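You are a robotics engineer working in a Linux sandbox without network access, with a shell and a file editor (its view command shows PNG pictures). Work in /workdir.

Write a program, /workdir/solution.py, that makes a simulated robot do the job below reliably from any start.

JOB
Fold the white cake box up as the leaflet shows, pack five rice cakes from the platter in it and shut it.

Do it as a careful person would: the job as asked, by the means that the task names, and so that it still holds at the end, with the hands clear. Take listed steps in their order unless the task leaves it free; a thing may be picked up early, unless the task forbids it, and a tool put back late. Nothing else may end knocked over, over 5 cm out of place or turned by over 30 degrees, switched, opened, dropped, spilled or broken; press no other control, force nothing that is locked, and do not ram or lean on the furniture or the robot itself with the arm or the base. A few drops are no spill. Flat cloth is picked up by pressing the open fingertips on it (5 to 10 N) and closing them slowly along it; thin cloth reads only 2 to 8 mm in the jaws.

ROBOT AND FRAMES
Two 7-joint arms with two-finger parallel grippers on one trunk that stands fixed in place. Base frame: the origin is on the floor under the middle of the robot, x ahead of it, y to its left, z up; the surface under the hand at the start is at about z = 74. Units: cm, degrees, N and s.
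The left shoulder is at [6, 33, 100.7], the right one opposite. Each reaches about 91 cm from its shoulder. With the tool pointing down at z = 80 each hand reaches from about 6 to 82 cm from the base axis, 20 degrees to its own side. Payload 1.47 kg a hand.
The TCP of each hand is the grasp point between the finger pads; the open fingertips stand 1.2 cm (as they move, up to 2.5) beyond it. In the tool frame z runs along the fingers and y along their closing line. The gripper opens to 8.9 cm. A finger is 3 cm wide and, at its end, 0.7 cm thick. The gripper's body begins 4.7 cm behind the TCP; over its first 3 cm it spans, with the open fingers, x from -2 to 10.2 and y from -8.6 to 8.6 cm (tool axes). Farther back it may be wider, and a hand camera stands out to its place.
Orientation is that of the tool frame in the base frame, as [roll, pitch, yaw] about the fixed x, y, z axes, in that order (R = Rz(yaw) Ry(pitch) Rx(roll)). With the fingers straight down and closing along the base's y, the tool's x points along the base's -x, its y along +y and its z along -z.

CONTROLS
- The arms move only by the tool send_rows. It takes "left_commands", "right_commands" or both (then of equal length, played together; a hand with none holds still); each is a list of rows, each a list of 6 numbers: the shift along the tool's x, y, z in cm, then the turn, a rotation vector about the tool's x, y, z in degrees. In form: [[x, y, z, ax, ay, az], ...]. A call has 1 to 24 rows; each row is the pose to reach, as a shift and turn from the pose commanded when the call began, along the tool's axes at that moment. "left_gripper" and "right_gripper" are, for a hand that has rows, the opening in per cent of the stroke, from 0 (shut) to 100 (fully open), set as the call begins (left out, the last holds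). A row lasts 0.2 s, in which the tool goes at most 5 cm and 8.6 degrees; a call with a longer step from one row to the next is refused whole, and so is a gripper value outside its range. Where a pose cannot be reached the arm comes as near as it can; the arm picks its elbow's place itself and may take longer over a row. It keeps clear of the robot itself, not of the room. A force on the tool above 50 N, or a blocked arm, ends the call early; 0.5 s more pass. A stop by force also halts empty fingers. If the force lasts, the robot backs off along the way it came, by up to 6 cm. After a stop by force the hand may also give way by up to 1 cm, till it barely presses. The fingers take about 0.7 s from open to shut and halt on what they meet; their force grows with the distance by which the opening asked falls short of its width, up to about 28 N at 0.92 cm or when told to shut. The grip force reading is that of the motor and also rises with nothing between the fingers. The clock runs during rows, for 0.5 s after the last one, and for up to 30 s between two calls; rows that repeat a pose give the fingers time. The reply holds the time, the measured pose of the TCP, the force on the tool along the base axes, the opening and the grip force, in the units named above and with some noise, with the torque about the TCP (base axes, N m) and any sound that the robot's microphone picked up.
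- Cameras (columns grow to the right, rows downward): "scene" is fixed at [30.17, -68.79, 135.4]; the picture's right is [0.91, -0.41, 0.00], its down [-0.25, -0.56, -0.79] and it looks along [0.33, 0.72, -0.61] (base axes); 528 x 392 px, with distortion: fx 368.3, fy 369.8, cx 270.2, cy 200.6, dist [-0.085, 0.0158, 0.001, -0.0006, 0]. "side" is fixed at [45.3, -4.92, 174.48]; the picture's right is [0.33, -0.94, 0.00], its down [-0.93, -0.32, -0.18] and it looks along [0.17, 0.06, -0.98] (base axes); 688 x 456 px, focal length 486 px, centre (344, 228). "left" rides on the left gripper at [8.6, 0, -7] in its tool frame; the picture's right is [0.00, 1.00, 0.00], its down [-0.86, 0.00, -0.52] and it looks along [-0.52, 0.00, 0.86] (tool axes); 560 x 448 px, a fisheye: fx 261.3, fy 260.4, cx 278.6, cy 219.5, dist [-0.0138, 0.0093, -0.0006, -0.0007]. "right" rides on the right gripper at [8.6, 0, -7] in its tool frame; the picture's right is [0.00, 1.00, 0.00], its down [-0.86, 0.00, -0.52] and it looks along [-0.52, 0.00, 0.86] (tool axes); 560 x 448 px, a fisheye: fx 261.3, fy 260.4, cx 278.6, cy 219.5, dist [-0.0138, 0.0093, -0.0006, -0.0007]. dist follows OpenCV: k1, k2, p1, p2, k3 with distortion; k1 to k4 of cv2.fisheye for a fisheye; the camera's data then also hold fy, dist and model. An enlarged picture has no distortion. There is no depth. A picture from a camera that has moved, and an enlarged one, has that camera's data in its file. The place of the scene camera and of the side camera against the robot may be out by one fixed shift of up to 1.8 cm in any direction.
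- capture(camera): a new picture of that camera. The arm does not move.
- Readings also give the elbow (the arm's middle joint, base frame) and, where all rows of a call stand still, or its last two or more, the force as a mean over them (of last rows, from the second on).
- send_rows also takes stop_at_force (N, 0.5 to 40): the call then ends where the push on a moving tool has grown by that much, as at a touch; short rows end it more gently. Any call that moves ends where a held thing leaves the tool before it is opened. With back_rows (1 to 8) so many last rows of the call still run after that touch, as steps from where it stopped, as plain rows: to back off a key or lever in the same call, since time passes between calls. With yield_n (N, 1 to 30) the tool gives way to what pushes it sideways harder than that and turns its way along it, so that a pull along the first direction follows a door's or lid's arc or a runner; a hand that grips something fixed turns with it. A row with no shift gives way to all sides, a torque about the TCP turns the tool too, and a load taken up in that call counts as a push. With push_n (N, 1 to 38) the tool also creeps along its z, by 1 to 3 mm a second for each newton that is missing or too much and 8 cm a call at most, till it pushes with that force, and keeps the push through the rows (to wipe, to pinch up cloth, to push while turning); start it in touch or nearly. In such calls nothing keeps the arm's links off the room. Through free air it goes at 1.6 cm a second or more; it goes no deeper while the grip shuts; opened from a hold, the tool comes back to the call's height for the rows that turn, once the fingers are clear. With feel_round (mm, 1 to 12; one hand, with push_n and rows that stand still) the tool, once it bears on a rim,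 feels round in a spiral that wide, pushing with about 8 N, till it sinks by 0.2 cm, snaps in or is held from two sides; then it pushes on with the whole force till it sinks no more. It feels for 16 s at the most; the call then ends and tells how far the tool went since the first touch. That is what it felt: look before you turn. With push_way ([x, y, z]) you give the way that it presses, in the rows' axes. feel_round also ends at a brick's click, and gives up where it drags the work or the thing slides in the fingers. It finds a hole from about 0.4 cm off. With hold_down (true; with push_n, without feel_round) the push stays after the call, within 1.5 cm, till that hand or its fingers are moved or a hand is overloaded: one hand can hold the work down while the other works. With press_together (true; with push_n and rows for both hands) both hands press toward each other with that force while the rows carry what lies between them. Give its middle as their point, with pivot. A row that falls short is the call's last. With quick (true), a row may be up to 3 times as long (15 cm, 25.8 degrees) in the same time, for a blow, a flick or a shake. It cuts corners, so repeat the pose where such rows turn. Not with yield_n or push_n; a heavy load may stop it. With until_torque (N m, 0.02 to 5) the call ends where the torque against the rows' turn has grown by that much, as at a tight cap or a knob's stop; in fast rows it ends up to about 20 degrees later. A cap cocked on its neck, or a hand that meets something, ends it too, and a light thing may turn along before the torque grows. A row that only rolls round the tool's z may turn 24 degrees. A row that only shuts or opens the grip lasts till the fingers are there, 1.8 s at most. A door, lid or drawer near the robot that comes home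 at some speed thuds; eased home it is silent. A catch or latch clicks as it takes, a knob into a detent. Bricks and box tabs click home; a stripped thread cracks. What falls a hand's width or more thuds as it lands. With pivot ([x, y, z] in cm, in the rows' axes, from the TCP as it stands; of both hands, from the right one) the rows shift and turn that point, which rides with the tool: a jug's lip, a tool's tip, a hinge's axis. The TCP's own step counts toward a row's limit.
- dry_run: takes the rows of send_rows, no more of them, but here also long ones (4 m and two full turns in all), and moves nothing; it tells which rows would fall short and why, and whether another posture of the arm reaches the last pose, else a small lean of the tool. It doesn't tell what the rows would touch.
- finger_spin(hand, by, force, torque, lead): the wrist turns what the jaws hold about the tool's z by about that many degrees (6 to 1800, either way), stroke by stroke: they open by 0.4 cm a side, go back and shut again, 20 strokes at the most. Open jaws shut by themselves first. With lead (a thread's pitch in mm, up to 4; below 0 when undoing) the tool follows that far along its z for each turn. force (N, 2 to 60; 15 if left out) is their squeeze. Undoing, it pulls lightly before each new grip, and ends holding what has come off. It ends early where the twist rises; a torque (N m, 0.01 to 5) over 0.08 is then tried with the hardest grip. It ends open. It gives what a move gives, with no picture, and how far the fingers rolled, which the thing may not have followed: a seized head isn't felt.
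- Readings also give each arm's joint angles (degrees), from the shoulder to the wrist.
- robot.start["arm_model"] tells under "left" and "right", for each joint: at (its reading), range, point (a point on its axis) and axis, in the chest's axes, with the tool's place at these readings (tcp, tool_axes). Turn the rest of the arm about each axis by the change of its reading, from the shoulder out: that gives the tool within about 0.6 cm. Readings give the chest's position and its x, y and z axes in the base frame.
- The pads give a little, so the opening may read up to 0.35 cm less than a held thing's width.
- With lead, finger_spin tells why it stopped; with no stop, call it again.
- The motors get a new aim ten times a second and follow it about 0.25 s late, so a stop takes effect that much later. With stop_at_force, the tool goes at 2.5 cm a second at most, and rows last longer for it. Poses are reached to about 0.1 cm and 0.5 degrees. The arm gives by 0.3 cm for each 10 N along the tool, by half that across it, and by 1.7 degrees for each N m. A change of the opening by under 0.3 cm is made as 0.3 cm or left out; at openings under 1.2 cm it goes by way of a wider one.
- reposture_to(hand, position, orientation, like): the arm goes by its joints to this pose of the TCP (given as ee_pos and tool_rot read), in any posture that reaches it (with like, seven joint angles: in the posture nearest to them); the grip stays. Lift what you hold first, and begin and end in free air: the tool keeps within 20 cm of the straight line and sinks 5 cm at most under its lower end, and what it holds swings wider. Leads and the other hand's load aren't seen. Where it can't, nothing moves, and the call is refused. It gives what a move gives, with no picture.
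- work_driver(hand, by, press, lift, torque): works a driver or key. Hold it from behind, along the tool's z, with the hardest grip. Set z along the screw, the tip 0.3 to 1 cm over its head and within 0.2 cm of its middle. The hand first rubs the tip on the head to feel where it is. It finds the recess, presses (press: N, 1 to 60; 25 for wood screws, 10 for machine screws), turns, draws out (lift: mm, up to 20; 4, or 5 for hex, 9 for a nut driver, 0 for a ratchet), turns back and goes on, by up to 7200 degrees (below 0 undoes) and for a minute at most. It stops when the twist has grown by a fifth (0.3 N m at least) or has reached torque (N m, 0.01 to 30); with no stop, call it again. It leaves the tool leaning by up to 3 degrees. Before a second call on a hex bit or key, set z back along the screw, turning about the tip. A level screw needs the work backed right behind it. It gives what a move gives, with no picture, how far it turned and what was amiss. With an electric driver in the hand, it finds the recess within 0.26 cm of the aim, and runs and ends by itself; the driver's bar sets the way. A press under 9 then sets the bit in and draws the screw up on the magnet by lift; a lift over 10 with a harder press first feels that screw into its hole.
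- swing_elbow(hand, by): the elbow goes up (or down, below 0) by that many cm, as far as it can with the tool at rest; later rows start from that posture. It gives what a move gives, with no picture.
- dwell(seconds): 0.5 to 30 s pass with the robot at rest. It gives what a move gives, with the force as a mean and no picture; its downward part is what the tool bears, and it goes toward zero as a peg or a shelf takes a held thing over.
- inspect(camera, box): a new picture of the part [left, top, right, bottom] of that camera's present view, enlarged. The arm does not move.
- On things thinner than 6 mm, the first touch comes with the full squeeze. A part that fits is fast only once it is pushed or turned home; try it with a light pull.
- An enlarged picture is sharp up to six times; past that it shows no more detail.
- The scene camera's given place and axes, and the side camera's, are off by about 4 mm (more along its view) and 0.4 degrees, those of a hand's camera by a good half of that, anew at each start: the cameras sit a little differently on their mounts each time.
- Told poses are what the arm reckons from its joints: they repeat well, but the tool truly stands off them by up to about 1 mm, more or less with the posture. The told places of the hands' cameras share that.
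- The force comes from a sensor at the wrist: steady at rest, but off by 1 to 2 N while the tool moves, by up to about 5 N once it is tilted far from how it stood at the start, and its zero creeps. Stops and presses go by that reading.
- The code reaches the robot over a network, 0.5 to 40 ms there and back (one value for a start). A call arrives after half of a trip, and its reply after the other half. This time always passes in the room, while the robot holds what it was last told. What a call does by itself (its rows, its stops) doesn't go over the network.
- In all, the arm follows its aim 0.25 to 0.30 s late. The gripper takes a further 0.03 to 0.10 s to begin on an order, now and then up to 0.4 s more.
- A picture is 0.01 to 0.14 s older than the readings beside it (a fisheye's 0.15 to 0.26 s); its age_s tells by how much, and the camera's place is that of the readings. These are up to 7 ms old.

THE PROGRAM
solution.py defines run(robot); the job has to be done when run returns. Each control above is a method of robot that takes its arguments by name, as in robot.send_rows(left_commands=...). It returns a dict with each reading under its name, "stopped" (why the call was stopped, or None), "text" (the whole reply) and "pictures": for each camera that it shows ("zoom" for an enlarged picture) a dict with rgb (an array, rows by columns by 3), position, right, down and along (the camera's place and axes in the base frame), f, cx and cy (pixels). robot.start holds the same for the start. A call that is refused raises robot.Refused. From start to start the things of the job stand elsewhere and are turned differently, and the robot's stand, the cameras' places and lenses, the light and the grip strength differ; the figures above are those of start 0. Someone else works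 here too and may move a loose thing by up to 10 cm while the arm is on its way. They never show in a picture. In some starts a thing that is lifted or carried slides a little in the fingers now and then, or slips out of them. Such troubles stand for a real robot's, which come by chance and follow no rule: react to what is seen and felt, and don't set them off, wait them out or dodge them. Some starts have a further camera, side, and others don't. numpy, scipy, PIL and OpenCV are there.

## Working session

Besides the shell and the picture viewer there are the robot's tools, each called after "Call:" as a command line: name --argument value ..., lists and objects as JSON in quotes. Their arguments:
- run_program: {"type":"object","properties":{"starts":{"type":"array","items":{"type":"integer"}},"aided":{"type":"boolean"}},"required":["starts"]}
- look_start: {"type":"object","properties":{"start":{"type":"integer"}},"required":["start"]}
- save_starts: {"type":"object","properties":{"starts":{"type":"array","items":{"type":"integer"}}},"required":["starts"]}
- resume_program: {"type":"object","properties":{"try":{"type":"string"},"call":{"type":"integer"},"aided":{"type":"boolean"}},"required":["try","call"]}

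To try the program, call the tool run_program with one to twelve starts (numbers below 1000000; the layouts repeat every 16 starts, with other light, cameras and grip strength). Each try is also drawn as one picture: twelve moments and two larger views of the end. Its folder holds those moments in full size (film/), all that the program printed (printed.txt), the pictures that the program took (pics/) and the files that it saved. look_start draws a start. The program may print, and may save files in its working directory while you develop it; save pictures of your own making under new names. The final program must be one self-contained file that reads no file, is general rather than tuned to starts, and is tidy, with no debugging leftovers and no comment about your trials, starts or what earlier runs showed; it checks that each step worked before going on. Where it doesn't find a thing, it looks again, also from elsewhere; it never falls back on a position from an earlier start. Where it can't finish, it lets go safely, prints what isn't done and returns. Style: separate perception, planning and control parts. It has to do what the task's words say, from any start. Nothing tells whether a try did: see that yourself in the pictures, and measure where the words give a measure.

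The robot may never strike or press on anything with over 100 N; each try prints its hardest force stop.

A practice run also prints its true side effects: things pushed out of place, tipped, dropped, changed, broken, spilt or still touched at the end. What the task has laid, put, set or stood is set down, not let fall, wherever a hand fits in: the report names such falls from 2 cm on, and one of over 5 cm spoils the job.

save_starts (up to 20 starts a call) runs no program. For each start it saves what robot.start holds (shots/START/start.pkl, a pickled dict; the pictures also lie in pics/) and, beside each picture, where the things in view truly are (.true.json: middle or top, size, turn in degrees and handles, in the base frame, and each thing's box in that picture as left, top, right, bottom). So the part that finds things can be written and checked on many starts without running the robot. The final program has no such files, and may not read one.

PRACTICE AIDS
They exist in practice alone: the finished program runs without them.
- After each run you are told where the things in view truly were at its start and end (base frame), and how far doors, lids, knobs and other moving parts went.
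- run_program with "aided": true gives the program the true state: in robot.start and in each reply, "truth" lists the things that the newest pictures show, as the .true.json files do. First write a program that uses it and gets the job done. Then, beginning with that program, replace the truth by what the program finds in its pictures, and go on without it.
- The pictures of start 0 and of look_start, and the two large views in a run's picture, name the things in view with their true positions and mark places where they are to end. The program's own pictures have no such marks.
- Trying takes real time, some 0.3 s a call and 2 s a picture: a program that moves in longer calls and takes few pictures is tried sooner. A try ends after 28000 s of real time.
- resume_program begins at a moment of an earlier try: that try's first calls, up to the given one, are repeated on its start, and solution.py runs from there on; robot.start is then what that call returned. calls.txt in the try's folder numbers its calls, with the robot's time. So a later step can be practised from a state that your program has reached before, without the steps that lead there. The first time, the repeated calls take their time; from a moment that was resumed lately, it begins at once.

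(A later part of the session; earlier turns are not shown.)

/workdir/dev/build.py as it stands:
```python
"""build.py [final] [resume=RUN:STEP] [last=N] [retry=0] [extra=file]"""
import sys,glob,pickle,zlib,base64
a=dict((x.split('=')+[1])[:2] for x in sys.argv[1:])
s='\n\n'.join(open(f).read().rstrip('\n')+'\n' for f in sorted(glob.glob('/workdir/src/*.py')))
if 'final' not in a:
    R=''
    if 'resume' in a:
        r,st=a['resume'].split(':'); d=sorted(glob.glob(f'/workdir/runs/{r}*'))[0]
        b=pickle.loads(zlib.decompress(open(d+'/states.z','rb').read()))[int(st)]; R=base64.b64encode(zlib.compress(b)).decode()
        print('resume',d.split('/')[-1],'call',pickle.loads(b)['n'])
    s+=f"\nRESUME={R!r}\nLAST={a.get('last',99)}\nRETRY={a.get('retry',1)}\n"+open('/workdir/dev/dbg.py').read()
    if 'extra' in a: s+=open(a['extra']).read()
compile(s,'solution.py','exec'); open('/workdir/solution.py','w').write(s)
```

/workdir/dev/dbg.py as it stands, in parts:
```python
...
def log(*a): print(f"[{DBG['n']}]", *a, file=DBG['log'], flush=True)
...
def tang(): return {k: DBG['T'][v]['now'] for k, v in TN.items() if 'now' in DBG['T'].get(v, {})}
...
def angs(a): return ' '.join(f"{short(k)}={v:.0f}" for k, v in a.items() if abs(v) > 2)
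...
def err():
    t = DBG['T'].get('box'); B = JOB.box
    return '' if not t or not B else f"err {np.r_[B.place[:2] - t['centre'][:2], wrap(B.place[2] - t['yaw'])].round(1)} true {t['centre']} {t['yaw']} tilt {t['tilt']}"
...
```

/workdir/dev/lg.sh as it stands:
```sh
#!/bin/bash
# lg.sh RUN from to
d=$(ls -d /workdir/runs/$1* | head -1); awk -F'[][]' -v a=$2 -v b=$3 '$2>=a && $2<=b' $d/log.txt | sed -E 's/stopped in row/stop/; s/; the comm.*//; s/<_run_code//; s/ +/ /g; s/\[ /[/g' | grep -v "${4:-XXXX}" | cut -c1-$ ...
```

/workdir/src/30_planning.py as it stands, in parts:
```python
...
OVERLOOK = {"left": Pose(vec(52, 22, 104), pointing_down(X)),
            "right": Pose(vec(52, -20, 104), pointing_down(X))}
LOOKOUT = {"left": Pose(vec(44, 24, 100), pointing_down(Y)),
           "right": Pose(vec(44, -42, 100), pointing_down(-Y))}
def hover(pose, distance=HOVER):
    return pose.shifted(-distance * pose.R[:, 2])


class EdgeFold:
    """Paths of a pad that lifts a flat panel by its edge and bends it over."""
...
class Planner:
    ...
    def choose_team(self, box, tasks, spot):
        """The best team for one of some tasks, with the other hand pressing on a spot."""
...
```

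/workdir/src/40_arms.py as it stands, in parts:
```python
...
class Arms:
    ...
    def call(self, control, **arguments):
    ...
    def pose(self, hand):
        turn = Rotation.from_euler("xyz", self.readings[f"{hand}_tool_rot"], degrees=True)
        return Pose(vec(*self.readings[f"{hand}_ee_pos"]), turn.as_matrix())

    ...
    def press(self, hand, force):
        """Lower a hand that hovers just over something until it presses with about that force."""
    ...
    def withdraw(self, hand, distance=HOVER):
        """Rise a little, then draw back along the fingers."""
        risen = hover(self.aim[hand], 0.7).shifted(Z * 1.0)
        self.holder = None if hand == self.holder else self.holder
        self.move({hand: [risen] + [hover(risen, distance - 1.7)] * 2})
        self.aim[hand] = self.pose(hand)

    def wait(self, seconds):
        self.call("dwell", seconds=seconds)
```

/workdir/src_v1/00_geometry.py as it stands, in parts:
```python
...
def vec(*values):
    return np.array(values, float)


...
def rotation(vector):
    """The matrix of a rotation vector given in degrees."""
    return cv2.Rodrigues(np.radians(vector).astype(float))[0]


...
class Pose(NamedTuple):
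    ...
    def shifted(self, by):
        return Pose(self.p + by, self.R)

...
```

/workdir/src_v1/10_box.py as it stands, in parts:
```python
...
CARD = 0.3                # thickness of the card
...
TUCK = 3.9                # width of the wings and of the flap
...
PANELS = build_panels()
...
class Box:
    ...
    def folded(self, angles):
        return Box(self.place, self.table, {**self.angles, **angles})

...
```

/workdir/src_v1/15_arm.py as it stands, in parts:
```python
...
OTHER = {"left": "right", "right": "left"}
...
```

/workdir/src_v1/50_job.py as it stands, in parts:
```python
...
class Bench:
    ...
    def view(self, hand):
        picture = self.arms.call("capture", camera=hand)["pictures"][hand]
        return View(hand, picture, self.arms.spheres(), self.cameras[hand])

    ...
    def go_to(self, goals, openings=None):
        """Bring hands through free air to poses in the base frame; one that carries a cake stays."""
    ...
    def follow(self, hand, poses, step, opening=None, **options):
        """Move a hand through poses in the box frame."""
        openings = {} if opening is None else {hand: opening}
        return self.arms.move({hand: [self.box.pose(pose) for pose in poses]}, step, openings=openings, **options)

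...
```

Call:
run_program --starts '[200,201,210,211]'

```text
start 200: the program ran to its end; ended at 1069 s after 576 calls; force stops 0; side effects: none; picture: runs/070_start200/film.png
truly, at the start (base frame, cm): white cake box middle [60.7, -8.7, 74.1], turned -156.0 degrees; rice cake middle [55.1, 42.2, 76.1], turned 93.0 degrees; white cake box inside top [60.8, -8.8, 74.3], turned -156.0 degrees; rice cake middle [51.8, 34.8, 76.1], turned 160.0 degrees; rice cake middle [57.8, 29.4, 76.1], turned -133.0 degrees; rice cake middle [63.1, 41.4, 76.1], turned 26.0 degrees; rice cake middle [64.8, 33.5, 76.1], turned -41.0 degrees; white cake box right front ear middle [46.2, -3.5, 74.1], turned to -0.0 degrees (shut 90.0, open 0.0); platter middle [58.5, 36.3, 74.5], turned 139.0 degrees; white cake box right side middle [50.6, -13.2, 74.1], turned to -0.0 degrees (shut 90.0, open 0.0); white cake box front wall middle [56.3, 1.0, 74.1], turned to -0.0 degrees (shut 90.0, open 0.0); white cake box wall top middle [55.2, 3.5, 74.1], turned to -0.0 degrees (shut 90.0, open 0.0); white cake box inner wall middle [54.1, 5.9, 74.1], turned to -0.0 degrees (shut 90.0, open 0.0); white cake box right back ear middle [55.0, -22.8, 74.1], turned to 0.0 degrees (shut 90.0, open 0.0); white cake box left front ear middle [66.3, 5.7, 74.1], turned to -0.0 degrees (shut 90.0, open 0.0); white cake box back wall middle [65.1, -18.3, 74.1], turned to -0.0 degrees (shut 90.0, open 0.0)
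truly, at the end (base frame, cm): white cake box middle [48.5, -3.9, 74.1], turned 165.0 degrees; rice cake middle [51.9, -8.8, 75.4], turned 144.0 degrees; white cake box inside top [48.4, -4.1, 74.3], turned 165.0 degrees; rice cake middle [53.6, -2.7, 75.4], turned -149.0 degrees; rice cake middle [45.2, -0.4, 75.4], turned -5.0 degrees; rice cake middle [48.3, -4.7, 75.4], turned -57.0 degrees; white cake box left back ear middle [52.1, -13.0, 76.6], turned to 89.6 degrees (shut 90.0, open 0.0); white cake box back wall middle [46.3, -11.8, 76.6], turned to 90.0 degrees (shut 90.0, open 0.0); white cake box lid middle [48.3, -4.4, 78.8], turned to 91.4 degrees (shut 90.0, open 0.0); white cake box left lid wing middle [56.2, -6.3, 76.9], turned to 92.8 degrees (shut 90.0, open 0.0); white cake box wall top middle [50.5, 3.7, 79.0], turned to 81.8 degrees (shut 90.0, open 0.0); white cake box left side middle [56.8, -6.2, 76.6], turned to 89.3 degrees (shut 90.0, open 0.0); white cake box front wall middle [50.6, 4.0, 76.6], turned to 89.5 degrees (shut 90.0, open 0.0); white cake box right front ear middle [45.0, 5.2, 76.6], turned to 89.6 degrees (shut 90.0, open 0.0); white cake box inner wall middle [50.4, 3.3, 76.7], turned to 97.2 degrees (shut 90.0, open 0.0); white cake box lid flap middle [50.4, 3.0, 76.6], turned to 88.8 degrees (shut 90.0, open 0.0)
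truly, parts that move: white cake box right front ear turns from 90 (shut) to 0 (open) degrees: -0 at the start, -16.9 to 151.1 on the way, 89.6 at the end; white cake box right side turns from 90 (shut) to 0 (open) degrees: -0 at the start, -0 to 142.1 on the way, 89.3 at the end; white cake box front wall turns from 90 (shut) to 0 (open) degrees: -0 at the start, -0 to 90.9 on the way, 89.5 at the end; white cake box wall top turns from 90 (shut) to 0 (open) degrees: -0 at the start, -0 to 98.1 on the way, 81.8 at the end; white cake box inner wall turns from 90 (shut) to 0 (open) degrees: -0 at the start, -0 to 107.7 on the way, 97.2 at the end; white cake box right back ear turns from 90 (shut) to 0 (open) degrees: 0 at the start, -16.8 to 148.6 on the way, 89.6 at the end; white cake box left front ear turns from 90 (shut) to 0 (open) degrees: -0 at the start, -11.9 to 145.5 on the way, 89.6 at the end; white cake box back wall turns from 90 (shut) to 0 (open) degrees: -0 at the start, -0.2 to 90.5 on the way, 90 at the end
fold in the flap: a pose is out of reach
The box is folded, packed and shut.

start 201: the program ran to its end; ended at 1011 s after 553 calls; force stops 0; side effects: none; picture: runs/070_start201/film.png
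truly, at the start (base frame, cm): white cake box middle [40.9, -18.9, 74.1], turned 170.0 degrees; rice cake middle [55.0, 22.1, 76.1], turned -40.0 degrees; white cake box inside top [40.9, -19.1, 74.3], turned 170.0 degrees; rice cake middle [50.6, 28.9, 76.1], turned 52.0 degrees; rice cake middle [49.9, 15.8, 76.1], turned -107.0 degrees; rice cake middle [42.3, 18.7, 76.1], turned -174.0 degrees; rice cake middle [42.8, 26.8, 76.1], turned 119.0 degrees; white cake box front wall middle [42.7, -8.5, 74.1], turned to -0.0 degrees (shut 90.0, open 0.0); white cake box wall top middle [43.2, -5.8, 74.1], turned to -0.0 degrees (shut 90.0, open 0.0); white cake box inner wall middle [43.7, -3.2, 74.1], turned to -0.0 degrees (shut 90.0, open 0.0); white cake box left front ear middle [53.6, -10.3, 74.1], turned to -0.0 degrees (shut 90.0, open 0.0); white cake box left side middle [51.8, -20.9, 74.1], turned to -0.0 degrees (shut 90.0, open 0.0); white cake box right front ear middle [31.9, -6.5, 74.1], turned to -0.0 degrees (shut 90.0, open 0.0); white cake box right side middle [30.0, -17.0, 74.1], turned to -0.0 degrees (shut 90.0, open 0.0); platter middle [48.1, 22.5, 74.5], turned -128.0 degrees; white cake box back wall middle [39.1, -29.4, 74.1], turned to -0.0 degrees (shut 90.0, open 0.0)
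truly, at the end (base frame, cm): white cake box middle [48.3, -3.6, 74.1], turned 164.0 degrees; rice cake middle [51.6, -8.5, 75.4], turned -175.0 degrees; white cake box inside top [48.3, -3.7, 74.3], turned 164.0 degrees; rice cake middle [43.5, -6.3, 75.4], turned 118.0 degrees; rice cake middle [53.3, -2.3, 75.4], turned -108.0 degrees; rice cake middle [44.8, 0.0, 75.4], turned 36.0 degrees; rice cake middle [48.1, -4.3, 75.4], turned -41.0 degrees; white cake box left back ear middle [52.0, -12.7, 76.6], turned to 89.6 degrees (shut 90.0, open 0.0); white cake box back wall middle [46.1, -11.4, 76.6], turned to 89.7 degrees (shut 90.0, open 0.0); platter middle [48.1, 22.5, 74.5], turned -128.0 degrees; white cake box lid middle [48.2, -4.1, 79.0], turned to 90.1 degrees (shut 90.0, open 0.0); white cake box left lid wing middle [56.1, -6.0, 77.1], turned to 91.9 degrees (shut 90.0, open 0.0); white cake box wall top middle [50.5, 4.0, 79.0], turned to 81.0 degrees (shut 90.0, open 0.0); white cake box left side middle [56.7, -5.9, 76.6], turned to 89.1 degrees (shut 90.0, open 0.0); white cake box right back ear middle [40.5, -9.5, 76.6], turned to 89.6 degrees (shut 90.0, open 0.0); white cake box front wall middle [50.5, 4.3, 76.6], turned to 89.5 degrees (shut 90.0, open 0.0)
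truly, parts that move: white cake box front wall turns from 90 (shut) to 0 (open) degrees: -0 at the start, -0 to 91.1 on the way, 89.5 at the end; white cake box wall top turns from 90 (shut) to 0 (open) degrees: -0 at the start, -0 to 98.2 on the way, 81 at the end; white cake box inner wall turns from 90 (shut) to 0 (open) degrees: -0 at the start, -0 to 109.3 on the way, 98 at the end; white cake box left front ear turns from 90 (shut) to 0 (open) degrees: -0 at the start, -12 to 149.2 on the way, 89.6 at the end; white cake box left side turns from 90 (shut) to 0 (open) degrees: -0 at the start, -0 to 140.3 on the way, 89.1 at the end; white cake box right front ear turns from 90 (shut) to 0 (open) degrees: -0 at the start, -14 to 148.1 on the way, 89.6 at the end; white cake box right side turns from 90 (shut) to 0 (open) degrees: -0 at the start, -0 to 141.2 on the way, 89.1 at the end; white cake box back wall turns from 90 (shut) to 0 (open) degrees: -0 at the start, -0.1 to 90.5 on the way, 89.7 at the end
The box is folded, packed and shut.

start 210: the program ran to its end; ended at 987 s after 537 calls; force stops 1, the hardest at 50 N; side effects: none; picture: runs/070_start210/film.png
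truly, at the start (base frame, cm): white cake box middle [42.6, 0.2, 74.1], turned -85.0 degrees; rice cake middle [50.0, 35.7, 76.1], turned 47.0 degrees; white cake box inside top [42.7, 0.2, 74.3], turned -85.0 degrees; rice cake middle [42.2, 33.6, 76.1], turned 114.0 degrees; rice cake middle [54.5, 29.0, 76.1], turned -20.0 degrees; rice cake middle [41.8, 25.5, 76.1], turned -179.0 degrees; rice cake middle [49.4, 22.6, 76.1], turned -112.0 degrees; white cake box front wall middle [32.0, -0.8, 74.1], turned to -0.0 degrees (shut 90.0, open 0.0); white cake box right side middle [43.5, -10.9, 74.1], turned to -0.0 degrees (shut 90.0, open 0.0); white cake box wall top middle [29.3, -1.0, 74.1], turned to -0.0 degrees (shut 90.0, open 0.0); white cake box right front ear middle [32.8, -11.8, 74.1], turned to -0.0 degrees (shut 90.0, open 0.0); white cake box inner wall middle [26.6, -1.2, 74.1], turned to -0.0 degrees (shut 90.0, open 0.0); white cake box left side middle [41.6, 11.2, 74.1], turned to -0.0 degrees (shut 90.0, open 0.0); white cake box back wall middle [53.1, 1.1, 74.1], turned to 0.0 degrees (shut 90.0, open 0.0); white cake box left front ear middle [30.9, 10.2, 74.1], turned to -0.0 degrees (shut 90.0, open 0.0); white cake box right back ear middle [54.0, -9.9, 74.1], turned to 0.0 degrees (shut 90.0, open 0.0)
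truly, at the end (base frame, cm): white cake box middle [48.4, -3.2, 74.1], turned 165.0 degrees; rice cake middle [52.0, -8.0, 75.4], turned -180.0 degrees; white cake box inside top [48.3, -3.4, 74.3], turned 165.0 degrees; rice cake middle [43.7, -5.8, 75.4], turned 99.0 degrees; rice cake middle [53.4, -1.7, 75.4], turned -113.0 degrees; rice cake middle [45.1, 0.6, 75.4], turned 32.0 degrees; rice cake middle [48.2, -3.7, 75.4], turned -35.0 degrees; white cake box left back ear middle [52.1, -12.4, 76.6], turned to 89.6 degrees (shut 90.0, open 0.0); white cake box back wall middle [46.2, -11.1, 76.6], turned to 90.0 degrees (shut 90.0, open 0.0); white cake box lid middle [48.2, -3.7, 78.6], turned to 92.5 degrees (shut 90.0, open 0.0); white cake box wall top middle [50.4, 4.4, 79.0], turned to 85.4 degrees (shut 90.0, open 0.0); platter middle [47.6, 29.3, 74.5], turned 160.0 degrees; white cake box left lid wing middle [56.0, -5.6, 76.8], turned to 96.0 degrees (shut 90.0, open 0.0); white cake box left side middle [56.7, -5.5, 76.6], turned to 89.5 degrees (shut 90.0, open 0.0); white cake box right back ear middle [40.5, -9.2, 76.6], turned to 89.6 degrees (shut 90.0, open 0.0); white cake box front wall middle [50.5, 4.7, 76.6], turned to 89.4 degrees (shut 90.0, open 0.0)
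truly, parts that move: white cake box front wall turns from 90 (shut) to 0 (open) degrees: -0 at the start, -0 to 90.7 on the way, 89.4 at the end; white cake box right side turns from 90 (shut) to 0 (open) degrees: -0 at the start, -0 to 142.6 on the way, 89.5 at the end; white cake box wall top turns from 90 (shut) to 0 (open) degrees: -0 at the start, -0 to 98.2 on the way, 85.4 at the end; white cake box right front ear turns from 90 (shut) to 0 (open) degrees: -0 at the start, -18.1 to 148.3 on the way, 89.6 at the end; white cake box inner wall turns from 90 (shut) to 0 (open) degrees: -0 at the start, -0 to 108.8 on the way, 93.7 at the end; white cake box left side turns from 90 (shut) to 0 (open) degrees: -0 at the start, -0 to 144.3 on the way, 89.5 at the end; white cake box back wall turns from 90 (shut) to 0 (open) degrees: 0 at the start, -0.2 to 90.5 on the way, 90 at the end; white cake box left front ear turns from 90 (shut) to 0 (open) degrees: -0 at the start, -22.9 to 147 on the way, 89.6 at the end
fold up side wall 1: stopped in row 3 (right hand): the force on the tool passed its limit at 50 N (the readings are from after the stop); the commanded pose is now the measured one
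The box is folded, packed and shut.

start 211: the program ran to its end; ended at 989 s after 528 calls; force stops 0; side effects: none; picture: runs/070_start211/film.png
truly, at the start (base frame, cm): white cake box middle [60.0, -8.1, 74.1], turned 156.0 degrees; rice cake middle [48.6, 30.2, 76.1], turned 53.0 degrees; white cake box inside top [59.9, -8.2, 74.3], turned 156.0 degrees; rice cake middle [53.7, 23.9, 76.1], turned -14.0 degrees; rice cake middle [41.4, 19.2, 76.1], turned -173.0 degrees; rice cake middle [49.2, 17.1, 76.1], turned -106.0 degrees; rice cake middle [41.0, 27.3, 76.1], turned 120.0 degrees; white cake box right side middle [49.9, -3.5, 74.1], turned to -0.0 degrees (shut 90.0, open 0.0); white cake box right back ear middle [45.6, -13.1, 74.1], turned to 0.0 degrees (shut 90.0, open 0.0); white cake box right front ear middle [54.3, 6.3, 74.1], turned to -0.0 degrees (shut 90.0, open 0.0); white cake box back wall middle [55.6, -17.7, 74.1], turned to -0.0 degrees (shut 90.0, open 0.0); white cake box right lid wing middle [42.2, -23.0, 74.1], turned to 0.0 degrees (shut 90.0, open 0.0); platter middle [46.8, 23.5, 74.5], turned 166.0 degrees; white cake box front wall middle [64.3, 1.6, 74.1], turned to -0.0 degrees (shut 90.0, open 0.0); white cake box lid middle [51.5, -26.9, 74.1], turned to 0.0 degrees (shut 90.0, open 0.0); white cake box wall top middle [65.4, 4.1, 74.1], turned to -0.0 degrees (shut 90.0, open 0.0)
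truly, at the end (base frame, cm): white cake box middle [48.2, -3.7, 74.1], turned 165.0 degrees; rice cake middle [51.5, -8.5, 75.4], turned 119.0 degrees; white cake box inside top [48.2, -3.9, 74.3], turned 165.0 degrees; rice cake middle [43.3, -6.3, 75.4], turned -173.0 degrees; rice cake middle [53.2, -2.4, 75.4], turned 37.0 degrees; rice cake middle [44.8, -0.1, 75.4], turned -108.0 degrees; rice cake middle [48.2, -4.3, 75.4], turned -14.0 degrees; white cake box left back ear middle [51.9, -12.9, 76.6], turned to 89.6 degrees (shut 90.0, open 0.0); white cake box back wall middle [46.0, -11.6, 76.6], turned to 89.9 degrees (shut 90.0, open 0.0); platter middle [46.8, 23.5, 74.5], turned 166.0 degrees; white cake box lid middle [48.1, -4.2, 78.7], turned to 91.9 degrees (shut 90.0, open 0.0); white cake box left lid wing middle [55.9, -6.1, 76.9], turned to 94.4 degrees (shut 90.0, open 0.0); white cake box wall top middle [50.3, 3.9, 79.0], turned to 81.4 degrees (shut 90.0, open 0.0); white cake box left side middle [56.6, -6.0, 76.6], turned to 89.4 degrees (shut 90.0, open 0.0); white cake box right back ear middle [40.4, -9.7, 76.6], turned to 89.6 degrees (shut 90.0, open 0.0); white cake box front wall middle [50.4, 4.2, 76.6], turned to 89.5 degrees (shut 90.0, open 0.0)
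truly, parts that move: white cake box right side turns from 90 (shut) to 0 (open) degrees: -0 at the start, -0 to 142.2 on the way, 89.4 at the end; white cake box right back ear turns from 90 (shut) to 0 (open) degrees: 0 at the start, -17.1 to 146.7 on the way, 89.6 at the end; white cake box right front ear turns from 90 (shut) to 0 (open) degrees: -0 at the start, -17.1 to 148 on the way, 89.6 at the end; white cake box back wall turns from 90 (shut) to 0 (open) degrees: -0 at the start, -0.1 to 90.5 on the way, 89.9 at the end; white cake box right lid wing turns from 90 (shut) to 0 (open) degrees: 0 at the start, 0 to 151.9 on the way, 90.1 at the end; white cake box front wall turns from 90 (shut) to 0 (open) degrees: -0 at the start, -0 to 90.9 on the way, 89.5 at the end; white cake box lid turns from 90 (shut) to 0 (open) degrees: 0 at the start, -0.6 to 91.9 on the way, 91.9 at the end; white cake box wall top turns from 90 (shut) to 0 (open) degrees: -0 at the start, -0 to 98.4 on the way, 81.4 at the end
The box is folded, packed and shut.
```

```bash
cd /workdir && ls dev; W=150 bash dev/lg.sh 069_start100 0 9999 'xxxx' | awk '/=== step 8 /{f=1} /=== step 9 /{f=0} /=== step 11 /{f=1} /=== step 13 /{f=0} f' | cut -c1-170
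```

```text
arm.py
box.py
build.py
cam.py
dbg.py
e1.py
e10.py
e11.py
e12.py
e13.py
e14.py
e15.py
e16.py
e17.py
e2.py
e3.py
e4.py
e5.py
e6.py
e7.py
e8.py
e9.py
ed.py
grid.py
lg.sh
lib.py
mk
mont.py
ops.py
ops2.py
rect.py
show.py
sum.sh
t1.py
t2.py
t3.py
t4.py
t5.py
t6.py
t7.py
t8.py
t9.py
tc.py
td.py
te.py
tf.py
tg.py
th.py
ti.py
top.py
truth.py
tv.py
x.py
x1.py
xa.py
xb.py
[216] === step 8 fold in the right wing
[216] route gap [('left', 15), ('right', 10)]
[217] travel<go_to l p[8.9 0. 11.35] F[-0.6 -0.6 0.1] w4.01/0.1 
[218] travel<go_to r p[-3.67 29.39 26.02] F[-0.5 -0.4 0.5] w0.0/22.5 
[220] look moved 0.23 0.78/85 [48.02 -12.8 165.12] err [-0.1 -0.2 0.1] true [48.1, -12.6, 74.1] 165.0 tilt 0
[221] descend<bring_to l p[8.92 0.05 11.47] F[-0.3 -0.4 -0.1] w4.01/0.1 
[222] feel<descend l p[8.96 -0.06 4.42] F[-0. -0.2 -0.2] w4.01/0.1 
[223] bring_to<fold_wing l p[8.57 0. 4.47] F[-0.3 -0.1 0.3] w0.29/24.7 
[224] bring_to<fold_wing l p[10.28 -9.74 4.46] F[-0.3 0.1 0.2] w0.29/24.9 
[225] grip<bring_to l p[8.69 0.01 4.47] F[-0.5 0.1 0.2] w4.01/0.0 
[226] withdraw<disengage l p[8.66 0. 11.42] F[-0.5 -0.1 -0.1] w4.01/0.0 
[228] look moved 0.06 0.73/61 [48.96 -3.04 164.98] err [-0. -0.1 -0. ] true [49.0, -2.9, 74.1] 165.0 tilt 0
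[228] team left ('wing', 1) 2.4
[228] route gap [('left', 8), ('right', 9)]
[229] travel<go_to l p[10.65 22. 10.11] F[-0.5 -0.2 -0.1] w6.0/0.1 
[231] travel<go_to r p[-7.47 22.02 9.72] F[-0.7 -0.6 0.1] w0.0/22.3 
[233] look moved 0.13 0.82/38 [49.07 -3.08 164.85] err [0.1 -0.2 -0.1] true [49.0, -2.9, 74.1] 165.0 tilt 0
[234] descend<hold_down r p[-7.41 22.02 9.73] F[-0.8 -0.6 0.2] w0.0/22.9 
[235] feel<descend r p[-4.19 22.03 3.58] F[-0.5 -1. 0.2] w0.0/22.8 
[236] press<hold_down r p[-4.19 22.01 3.08] F[3.8 2.4 13.7] w0.0/22.1 
[237] press<hold_down r p[-4.2 22. 3.06] F[7.9 5.2 27.6] w0.0/22.7 
[239] look moved 0.03 0.69/17 [49.05 -3.07 164.9 ] err [0.1 -0.2 -0.1] true [49.0, -2.9, 74.2] 165.0 tilt 0
[240] descend<engage l p[10.72 22. 10.2 ] F[-0.3 0.1 0.2] w6.0/0.1 H27 
[241] feel<descend l p[10.18 22.01 3.13] F[-0.1 -0.2 -0.1] w6.0/0.0 H27 
[242] lift_edge<fold_by_edge l p[10.08 21.98 2.41] F[-0.4 -0.3 2.5] w6.0/0.4 H27 
[243] lift_edge<fold_by_edge l p[8.86 22.18 2.29] F[10.1 -2.6 6.2] w6.24/6.4 H23 
[244] lift_edge<fold_by_edge l p[8.61 22.25 2.24] F[13.1 -2.4 5.8] w6.29/8.0 H21 
[245] lift_edge<fold_by_edge l p[7.35 22.17 5.03] F[10.5 -2.5 3.8] w6.24/6.1 H20 w+=44 
[246] fold_by_edge<fold_wing l p[9.86 22.01 2.55] F[-0.5 -0.1 0.3] w6.0/0.0 H20 w+=17 
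[247] fold_by_edge<fold_wing l p[6.15 22.2 4.33] F[4.6 0.6 2.1] w6.07/3.4 H20 w+=73 
[248] fold_by_edge<fold_wing l p[4.21 21.99 4.1 ] F[0.6 -1.3 4.4] w2.52/0.1 H20 w+=154 
[249] wait<fold_by_edge l p[4.22 22. 4.08] F[0.2 -0.8 3.7] w2.52/0.2 r p[-4.46 21.85 3.05] F[-4.1 0.5 20.1] w0.0/22.3 
[250] fold_by_edge<fold_wing l p[8.16 21.93 5.54] F[-0.4 -0.3 -0.2] w2.47/0.1 H20 w+=92 
[251] withdraw<disengage l p[8.68 21.93 12.53] F[-0.6 -0.3 0.1] w2.47/0.1 H20 
[252] withdraw<disengage r p[-6.52 22. 8.41] F[-0.7 -0.9 0.1] w0.0/22.3 
[254] look moved 0.23 0.77/34 [49.43 -3.08 165.5 ] err [0. -0.2 -0.5] true [49.4, -2.9, 74.2] 166.0 tilt 0
[254] fold w+=94 clear 23 true w+=92
[254] === done 8 err [0. -0.2 -0.5] true [49.4, -2.9, 74.2] 166.0 tilt 0 belief front=91 top=80 inner=95 s+=93 w+=94 e++=87 e+-=90 s-=91 e-+=87 e--=87
[336] === step 11 lift the lid
[336] team right 3.9
[336] route gap [('left', 14), ('right', 2)]
[337] travel<go_to l p[0.03 -0.92 10.25] F[-0.2 0. 0. ] w0.0/22.3 
[338] travel<go_to r p[0.01 29.13 10.67] F[-0.5 0.4 0.3] w5.47/0.1 
[340] look moved 0.11 0.72/91 [49.67 -3.35 164.56] err [0.1 -0.1 -0.4] true [49.6, -3.2, 74.2] 165.0 tilt 0
[341] descend<lift_lid r p[-0.07 29.37 10.83] F[-0.6 0.6 0.4] w5.47/0.1 
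[342] feel<descend r p[-0.06 29.4 3.79] F[-0.5 0.3 0.2] w5.47/0.1 
[343] lift_lid r p[0.04 29.09 4.03] F[-0.9 0.2 0. ] w0.29/25.2 flap=80 
[344] descend<hold_down l p[0. -1.06 10.1 ] F[-0.3 -0.4 0.4] w0.0/22.6 
[345] feel<descend l p[0.06 -0.98 3.07] F[-0.6 -0.2 0.4] w0.0/22.4 
[346] press<hold_down l p[0.02 -1.01 2.72] F[1.9 -1.3 6.7] w0.0/22.2 
[347] press<hold_down l p[-0.09 -0.95 2.69] F[3.9 -2.5 13.6] w0.0/21.7 
[348] press<hold_down l p[-0.11 -0.94 2.69] F[6.8 -3.7 17.9] w0.0/21.5 
[349] lift_lid r p[0.12 25.98 14.04] F[-1.3 -3.1 -3. ] w0.31/25.1 H15 lid=10 flap=60 
[350] lift_lid r p[0.02 19.41 20.44] F[-2.3 -1.8 -4.5] w0.31/24.9 H15 flap=45 
[351] wait<lift_lid l p[-0.26 -0.6 2.7 ] F[1.4 2.6 14.6] w0.0/22.4 r p[0.03 19.4 20.45] F[-2.1 -1.9 -4.2] w0.31/24.3 
[352] lift_lid r p[-0.07 25.72 14.29] F[-1.4 5. 3.1] w0.31/24.8 H14 lid=4 flap=61 
[353] grip<lift_lid r p[-0.05 25.74 14.32] F[-1. 0.5 0.4] w3.0/0.4 H15 lid=1 
[354] withdraw<disengage r p[0.04 25.35 21.07] F[-0.6 0.4 0.3] w3.0/0.0 H15 
[355] withdraw<disengage l p[0.01 -1.03 8.7 ] F[-0.4 -0.3 0. ] w0.0/23.0 
[355] route gap [('left', 11), ('right', 5)]
[356] travel<go_to l p[4.4 -25.07 29.97] F[-0.4 -0.3 0.5] w0.0/23.0 back=19 
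[357] travel<go_to r p[-6.69 15.38 29.99] F[-0.6 0.3 0.4] w3.0/0.1 
[359] look moved 0.69 0.71/56 [49.83 -3.89 163.96] err [0.1 -0.1 -0. ] true [49.7, -3.8, 74.1] 164.0 tilt 0
[359] fold back=16 lid=4 clear 73 true back=19
[359] === done 11 err [0.1 -0.1 -0. ] true [49.7, -3.8, 74.1] 164.0 tilt 0 belief front=91 top=80 inner=95 back=16 lid=4 flap=60 s+=91 w+=93 e++=87 e+
[359] === step 12 raise the lid
[359] team right 3.8
[359] route gap [('left', 11), ('right', 13)]
[360] travel<go_to l p[-0.07 -0.99 10.1 ] F[-0.4 -0.3 0.6] w0.0/22.4 
[361] travel<go_to r p[-0.01 39.4 8.94] F[-1.4 -0.3 -2.4] w0.0/23.0 
[363] look moved 0.08 0.71/77 [49.76 -3.87 164.01] err [0.1 -0.1 0. ] true [49.7, -3.8, 74.1] 164.0 tilt 0
[364] descend<hold_down l p[-0.01 -1.05 10.13] F[-0.5 -0.5 0.5] w0.0/22.7 
[365] feel<descend l p[-0.01 -1.04 3.16] F[-0.4 -0.1 0.3] w0.0/22.8 
[366] press<hold_down l p[-0.04 -1.04 2.7 ] F[1.5 -1.2 6.1] w0.0/22.4 
[367] press<hold_down l p[-0.05 -1.03 2.68] F[3.9 -2.5 12.7] w0.0/21.8 
[368] press<hold_down l p[-0.1 -1. 2.68] F[5.2 -2.8 16.1] w0.0/21.6 
[369] press<hold_down l p[-0.14 -1. 2.69] F[5.9 -3.2 19.3] w0.0/21.4 
[371] look moved 0.08 0.62/36 [49.84 -3.86 164.02] err [0. 0. 0.] true [49.8, -3.9, 74.1] 164.0 tilt 0
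[372] descend<engage r p[-0.02 39.42 9.11] F[-1.2 -0.1 -2.5] w0.0/21.8 H19 
[373] feel<descend r p[0.01 34.11 4.56] F[-1.2 -0.5 -2.3] w0.0/23.0 H19 
[374] raise_lid r p[0.09 13.76 17.37] F[-1.3 0.7 -1.9] w0.0/21.8 H18 lid=10 
[375] raise_lid r p[0.04 10.46 16.53] F[-1.3 0.4 -2.2] w0.0/23.2 H18 
[376] wait<raise_lid l p[-0.19 -0.91 2.68] F[3.2 -2. 17.5] w0.0/21.8 r p[-0.06 10.54 16.59] F[-1.6 0.4 -2.3] w0.0/22.2 
[377] raise_lid r p[-0.04 26.44 11.05] F[-1.5 -0.1 -2.1] w0.0/22.8 H18 lid=0 
[378] withdraw<disengage r p[-0.04 31.05 15.96] F[-1.3 -0.5 -2.3] w0.0/22.4 H17 
[379] withdraw<disengage l p[0.1 -1. 8.63] F[-0.3 -0.4 0.2] w0.0/23.1 
[379] route gap [('left', 11), ('right', 13)]
[380] travel<go_to l p[5.07 -25.58 29.92] F[-0.3 -0.2 0.4] w0.0/22.2 back=39 
[381] travel<go_to r p[-6.51 14.88 29.93] F[-0.5 0.2 0.7] w0.0/23.0 
[383] look moved 0.22 0.70/54 [49.95 -3.97 164.32] err [0.1 -0.1 0.3] true [49.9, -3.9, 74.1] 164.0 tilt 0
[383] fold back=35 lid=4 clear 50 true back=39
[383] === done 12 err [0.1 -0.1 0.3] true [49.9, -3.9, 74.1] 164.0 tilt 0 belief front=91 top=80 inner=95 back=35 lid=4 flap=62 s+=90 w+=87 e++=88 e+-
```

```bash
cd /workdir && cat > dev/xc.py <<'E'

def experiment(job):
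    arms = job.arms
    flat = job.box.folded({"back": 0, "lid": 0})
    team = job.planner.choose_team(flat, [EdgeFold(("wing", 1), TUCK, f) for f in (1, -1)], (-3, 22))
    hand = OTHER[team.hand]; hinge = PANELS["back"].hinge; spot = vec(-3, 22, CARD + 0.4)
    def arc(a): return team.hold.shifted(hinge + rotation(X * a) @ (spot - hinge) - spot)
    for rep in range(2):
        job.go_to({**LOOKOUT, hand: job.box.pose(hover(arc(50), 3))}, {hand: 0})
        job.follow(hand, [arc(50)], 2)
        job.follow(hand, [arc(a) for a in range(45, -1, -5)], 0.8)
        arms.press(hand, 29)
        job.view('left'); log('PRESSED', err(), angs(tang()))
        arms.call('capture', camera='scene')
        arms.wait(20)
        for a in (10, 20, 30, 50):
            job.follow(hand, [arc(a)], 0.8); job.view('left'); log('UP', a, err(), angs(tang()))
        arms.withdraw(hand)
        job.go_to(OVERLOOK); job.view('right'); arms.call('capture', camera='scene'); log('FREE', err(), angs(tang()))
E
python3 dev/build.py resume=069_start100:13 last=14 extra=dev/xc.py
```

```text
resume 069_start100 call 383
```

Call:
resume_program --try "069_start100" --call 383 --aided true

```text
start 100: the program ran to its end; ended at 866 s after 44 calls; force stops 0; side effects: none; picture: runs/071_start100/film.png
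truly, at the start (base frame, cm): white cake box middle [49.0, -1.0, 74.1], turned -125.0 degrees; rice cake middle [42.7, 34.7, 76.1], turned 136.0 degrees; white cake box inside top [49.1, -1.1, 74.3], turned -125.0 degrees; rice cake middle [49.6, 39.0, 76.1], turned 69.0 degrees; rice cake middle [55.8, 33.8, 76.1], turned -23.0 degrees; rice cake middle [44.6, 26.9, 76.1], turned -157.0 degrees; rice cake middle [52.7, 26.3, 76.1], turned -90.0 degrees; white cake box back wall middle [57.6, -7.1, 74.1], turned to -0.0 degrees (shut 90.0, open 0.0); white cake box right side middle [42.6, -10.1, 74.1], turned to -0.0 degrees (shut 90.0, open 0.0); white cake box front wall middle [40.3, 5.0, 74.1], turned to -0.0 degrees (shut 90.0, open 0.0); white cake box left side middle [55.3, 8.0, 74.1], turned to -0.0 degrees (shut 90.0, open 0.0); white cake box right back ear middle [51.2, -16.1, 74.1], turned to 0.0 degrees (shut 90.0, open 0.0); white cake box wall top middle [38.1, 6.6, 74.1], turned to -0.0 degrees (shut 90.0, open 0.0); white cake box left back ear middle [63.9, 1.9, 74.1], turned to 0.0 degrees (shut 90.0, open 0.0); white cake box right front ear middle [33.8, -3.9, 74.1], turned to -0.0 degrees (shut 90.0, open 0.0); white cake box left front ear middle [46.5, 14.2, 74.1], turned to -0.0 degrees (shut 90.0, open 0.0)
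truly, at the end (base frame, cm): white cake box middle [49.6, -5.2, 78.6], turned 164.0 degrees; rice cake middle [42.7, 34.7, 76.1], turned 136.0 degrees; white cake box inside top [49.6, -5.4, 78.6], turned 164.0 degrees; rice cake middle [49.6, 39.0, 76.1], turned 69.0 degrees; rice cake middle [55.8, 33.8, 76.1], turned -23.0 degrees; rice cake middle [44.6, 26.9, 76.1], turned -157.0 degrees; rice cake middle [52.7, 26.3, 76.1], turned -90.0 degrees; white cake box wall top middle [50.7, -1.4, 87.0], turned to 80.8 degrees (shut 90.0, open 0.0); white cake box left side middle [57.6, -8.8, 80.6], turned to 88.7 degrees (shut 90.0, open 0.0); white cake box left front ear middle [56.6, -1.7, 84.9], turned to 89.6 degrees (shut 90.0, open 0.0); white cake box inner wall middle [50.9, -0.5, 84.8], turned to 98.2 degrees (shut 90.0, open 0.0); white cake box front wall middle [51.1, 0.1, 85.1], turned to 89.5 degrees (shut 90.0, open 0.0); white cake box left back ear middle [53.3, -14.6, 76.3], turned to 87.1 degrees (shut 90.0, open 0.0); white cake box left lid wing middle [52.1, -26.3, 76.0], turned to 93.8 degrees (shut 90.0, open 0.0); white cake box right front ear middle [45.5, 1.4, 84.9], turned to 89.6 degrees (shut 90.0, open 0.0); white cake box right side middle [40.9, -4.2, 80.6], turned to 89.5 degrees (shut 90.0, open 0.0)
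truly, parts that move: white cake box back wall turns from 90 (shut) to 0 (open) degrees: -0 at the start, -0.3 to 39.1 on the way, 33.2 at the end; white cake box right side turns from 90 (shut) to 0 (open) degrees: -0 at the start, -0 to 142.3 on the way, 89.5 at the end; white cake box front wall turns from 90 (shut) to 0 (open) degrees: -0 at the start, -0 to 90.9 on the way, 89.5 at the end; white cake box left side turns from 90 (shut) to 0 (open) degrees: -0 at the start, -0 to 142.2 on the way, 88.7 at the end; white cake box right back ear turns from 90 (shut) to 0 (open) degrees: 0 at the start, -17.3 to 148.5 on the way, 87.7 at the end; white cake box wall top turns from 90 (shut) to 0 (open) degrees: -0 at the start, -0 to 97.6 on the way, 80.8 at the end; white cake box left back ear turns from 90 (shut) to 0 (open) degrees: 0 at the start, -17.1 to 147.6 on the way, 87.1 at the end; white cake box right front ear turns from 90 (shut) to 0 (open) degrees: -0 at the start, -17.3 to 150.6 on the way, 89.6 at the end
calls 427 real 61 s clicks 2 front=90 top=81 inner=98 back=33 flap=61 s+=90 w+=92 e++=88 e+-=90 s-=89 w-=94 e-+=87 e--=90
```

```bash
cd /workdir && cut -c1-200 runs/071_start100/log.txt | head -40; ls runs/071_start100/pics
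```

```text
[383] === step 13 experiment
[383]   team left ('wing', 1) 1.3
[383]   route gap [('left', 13), ('right', 7)]
[384]     travel<go_to l p[ 13.29 -25.35  25.98] F[-0.5 -0.5  0.1] w0.0/22.6 top=81 back=39 flap=61 w+=92 e++=88 e+-=90 w-=94 e-+=88 
[385]     travel<go_to r p[-4.09 16.67 16.59] F[-0.8 -0.6  0.3] w0.0/22.4 s+=90 s-=89 
[386]     experiment<_run_code r p[-2.81 16.6  14.03] F[-0.7 -0.7  0.6] w0.0/22.8  
[387]     experiment<_run_code r p[-2.81 22.    3.55] F[-1.3 -0.7  0.7] w0.0/23.3 back=33 TILT 32 
[388]     press<experiment r p[-2.79 22.    3.06] F[ 3.5  1.6 12.6] w0.0/21.6  TILT 33 
[389]     press<experiment r p[-2.8  22.01  3.03] F[ 8.3  4.1 27.1] w0.0/22.0  TILT 33 
[390] PRESSED err [0.5 1.3 0.3] true [49.5, -5.3, 78.6] 164.0 tilt 33 top=81 back=33 flap=61 s+=90 w+=92 e++=88 e+-=90 s-=89 w-=94 e-+=87
[392]     wait<experiment l p[ 13.33 -25.36  26.01] F[-0.4 -0.4 -0.1] w0.0/22.8 r p[-2.86 21.98  3.04] F[ 7.9  4.  26.8] w0.0/22.1  TILT 33 
[393]     experiment<_run_code r p[-2.81 21.69  5.96] F[-0.8 -0.3  0.4] w0.0/22.8  TILT 33 
[394] UP 10 err [0.4 1.2 0.3] true [49.6, -5.2, 78.6] 164.0 tilt 33 top=81 back=33 flap=61 s+=90 w+=92 e++=88 e+-=90 s-=89 w-=94 e-+=87
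[395]     experiment<_run_code r p[-2.86 20.93  8.25] F[-0.8 -0.5  0.5] w0.0/22.5  TILT 33 
[396] UP 20 err [0.4 1.2 0.3] true [49.6, -5.2, 78.6] 164.0 tilt 33 top=81 back=33 flap=61 s+=90 w+=92 e++=88 e+-=90 s-=89 w-=94 e-+=87
[397]     experiment<_run_code r p[-2.82 19.84 10.41] F[-0.8 -0.4  0.5] w0.0/22.4  TILT 33 
[398] UP 30 err [0.4 1.2 0.3] true [49.6, -5.2, 78.6] 164.0 tilt 33 top=81 back=33 flap=61 s+=90 w+=92 e++=88 e+-=90 s-=89 w-=94 e-+=87
[399]     experiment<_run_code r p[-2.81 16.66 14.01] F[-0.8 -0.2  0.5] w0.0/22.6  TILT 33 
[400] UP 50 err [0.4 1.2 0.3] true [49.6, -5.2, 78.6] 164.0 tilt 33 top=81 back=33 flap=61 s+=90 w+=92 e++=88 e+-=90 s-=89 w-=94 e-+=87
[401]     withdraw<experiment r p[-5.51 16.6  20.34] F[-1.  -0.5  0.5] w0.0/22.9 inner=98 e--=90 TILT 33 
[401]   route gap [('left', 13), ('right', 7)]
[402]     travel<go_to l p[  5.02 -25.56  29.95] F[-0.3 -0.4  0.1] w0.0/22.6  TILT 33 
[403]     travel<go_to r p[-6.26 14.87 29.97] F[-0.8 -0.   1. ] w0.0/22.8 front=90 TILT 33 
[405] FREE err [0.4 1.2 0.3] true [49.6, -5.2, 78.6] 164.0 tilt 33 front=90 top=81 inner=98 back=33 flap=61 s+=90 w+=92 e++=88 e+-=90 s-=89 w-=94 e-+=87 e--=90
[405]   route gap [('left', 13), ('right', 7)]
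[406]     travel<go_to l p[ 13.31 -25.33  25.99] F[-0.6 -0.6 -0.2] w0.0/22.2  TILT 33 
[407]     travel<go_to r p[-4.19 16.64 16.63] F[-0.9 -0.5  0.6] w0.0/22.8  TILT 33 
[408]     experiment<_run_code r p[-2.73 16.56 13.97] F[-0.8 -0.6  0.6] w0.0/22.3  TILT 33 
[409]     experiment<_run_code r p[-2.7  22.    3.47] F[-0.9 -0.4  0.8] w0.0/22.3  TILT 33 
[410]     press<experiment r p[-2.7  22.    3.06] F[ 3.7  1.7 13.7] w0.0/21.7  TILT 33 
[411]     press<experiment r p[-2.71 21.99  3.03] F[ 8.1  3.5 26.7] w0.0/22.0  TILT 33 
[412] PRESSED err [0.4 1.3 0.3] true [49.6, -5.3, 78.6] 164.0 tilt 33 front=90 top=81 inner=98 back=33 flap=61 s+=90 w+=92 e++=88 e+-=90 s-=89 w-=94 e-+=87 e--=90
[414]     wait<experiment l p[ 13.36 -25.33  26.01] F[-0.3 -0.4  0.1] w0.0/22.0 r p[-2.78 21.95  3.05] F[ 7.7  3.1 26.5] w0.0/21.7  TILT 33 
[415]     experiment<_run_code r p[-2.72 21.67  5.95] F[-0.8 -0.6  0.9] w0.0/23.2  TILT 33 
[416] UP 10 err [0.4 1.2 0.3] true [49.6, -5.2, 78.6] 164.0 tilt 33 front=90 top=81 inner=98 back=33 flap=61 s+=90 w+=92 e++=88 e+-=90 s-=89 w-=94 e-+=87 e--=90
[417]     experiment<_run_code r p[-2.76 20.96  8.21] F[-0.7 -0.5  0.3] w0.0/22.7  TILT 33 
[418] UP 20 err [0.4 1.2 0.3] true [49.6, -5.2, 78.6] 164.0 tilt 33 front=90 top=81 inner=98 back=33 flap=61 s+=90 w+=92 e++=88 e+-=90 s-=89 w-=94 e-+=87 e--=90
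[419]     experiment<_run_code r p[-2.71 19.81 10.38] F[-0.8 -0.6  0.5] w0.0/22.7  TILT 33 
[420] UP 30 err [0.4 1.2 0.3] true [49.6, -5.2, 78.6] 164.0 tilt 33 front=90 top=81 inner=98 back=33 flap=61 s+=90 w+=92 e++=88 e+-=90 s-=89 w-=94 e-+=87 e--=90
[421]     experiment<_run_code r p[-2.76 16.56 13.94] F[-0.8 -0.8  0.6] w0.0/22.5  TILT 33 
433_right.json
433_right.png
440_left.json
440_left.png
441_scene.json
441_scene.png
444_left.json
444_left.png
446_left.json
446_left.png
448_left.json
448_left.png
450_left.json
450_left.png
454_right.json
454_right.png
455_scene.json
455_scene.png
462_left.json
462_left.png
463_scene.json
463_scene.png
466_left.json
466_left.png
468_left.json
468_left.png
470_left.json
470_left.png
472_left.json
472_left.png
476_right.json
476_right.png
477_scene.json
477_scene.png
```

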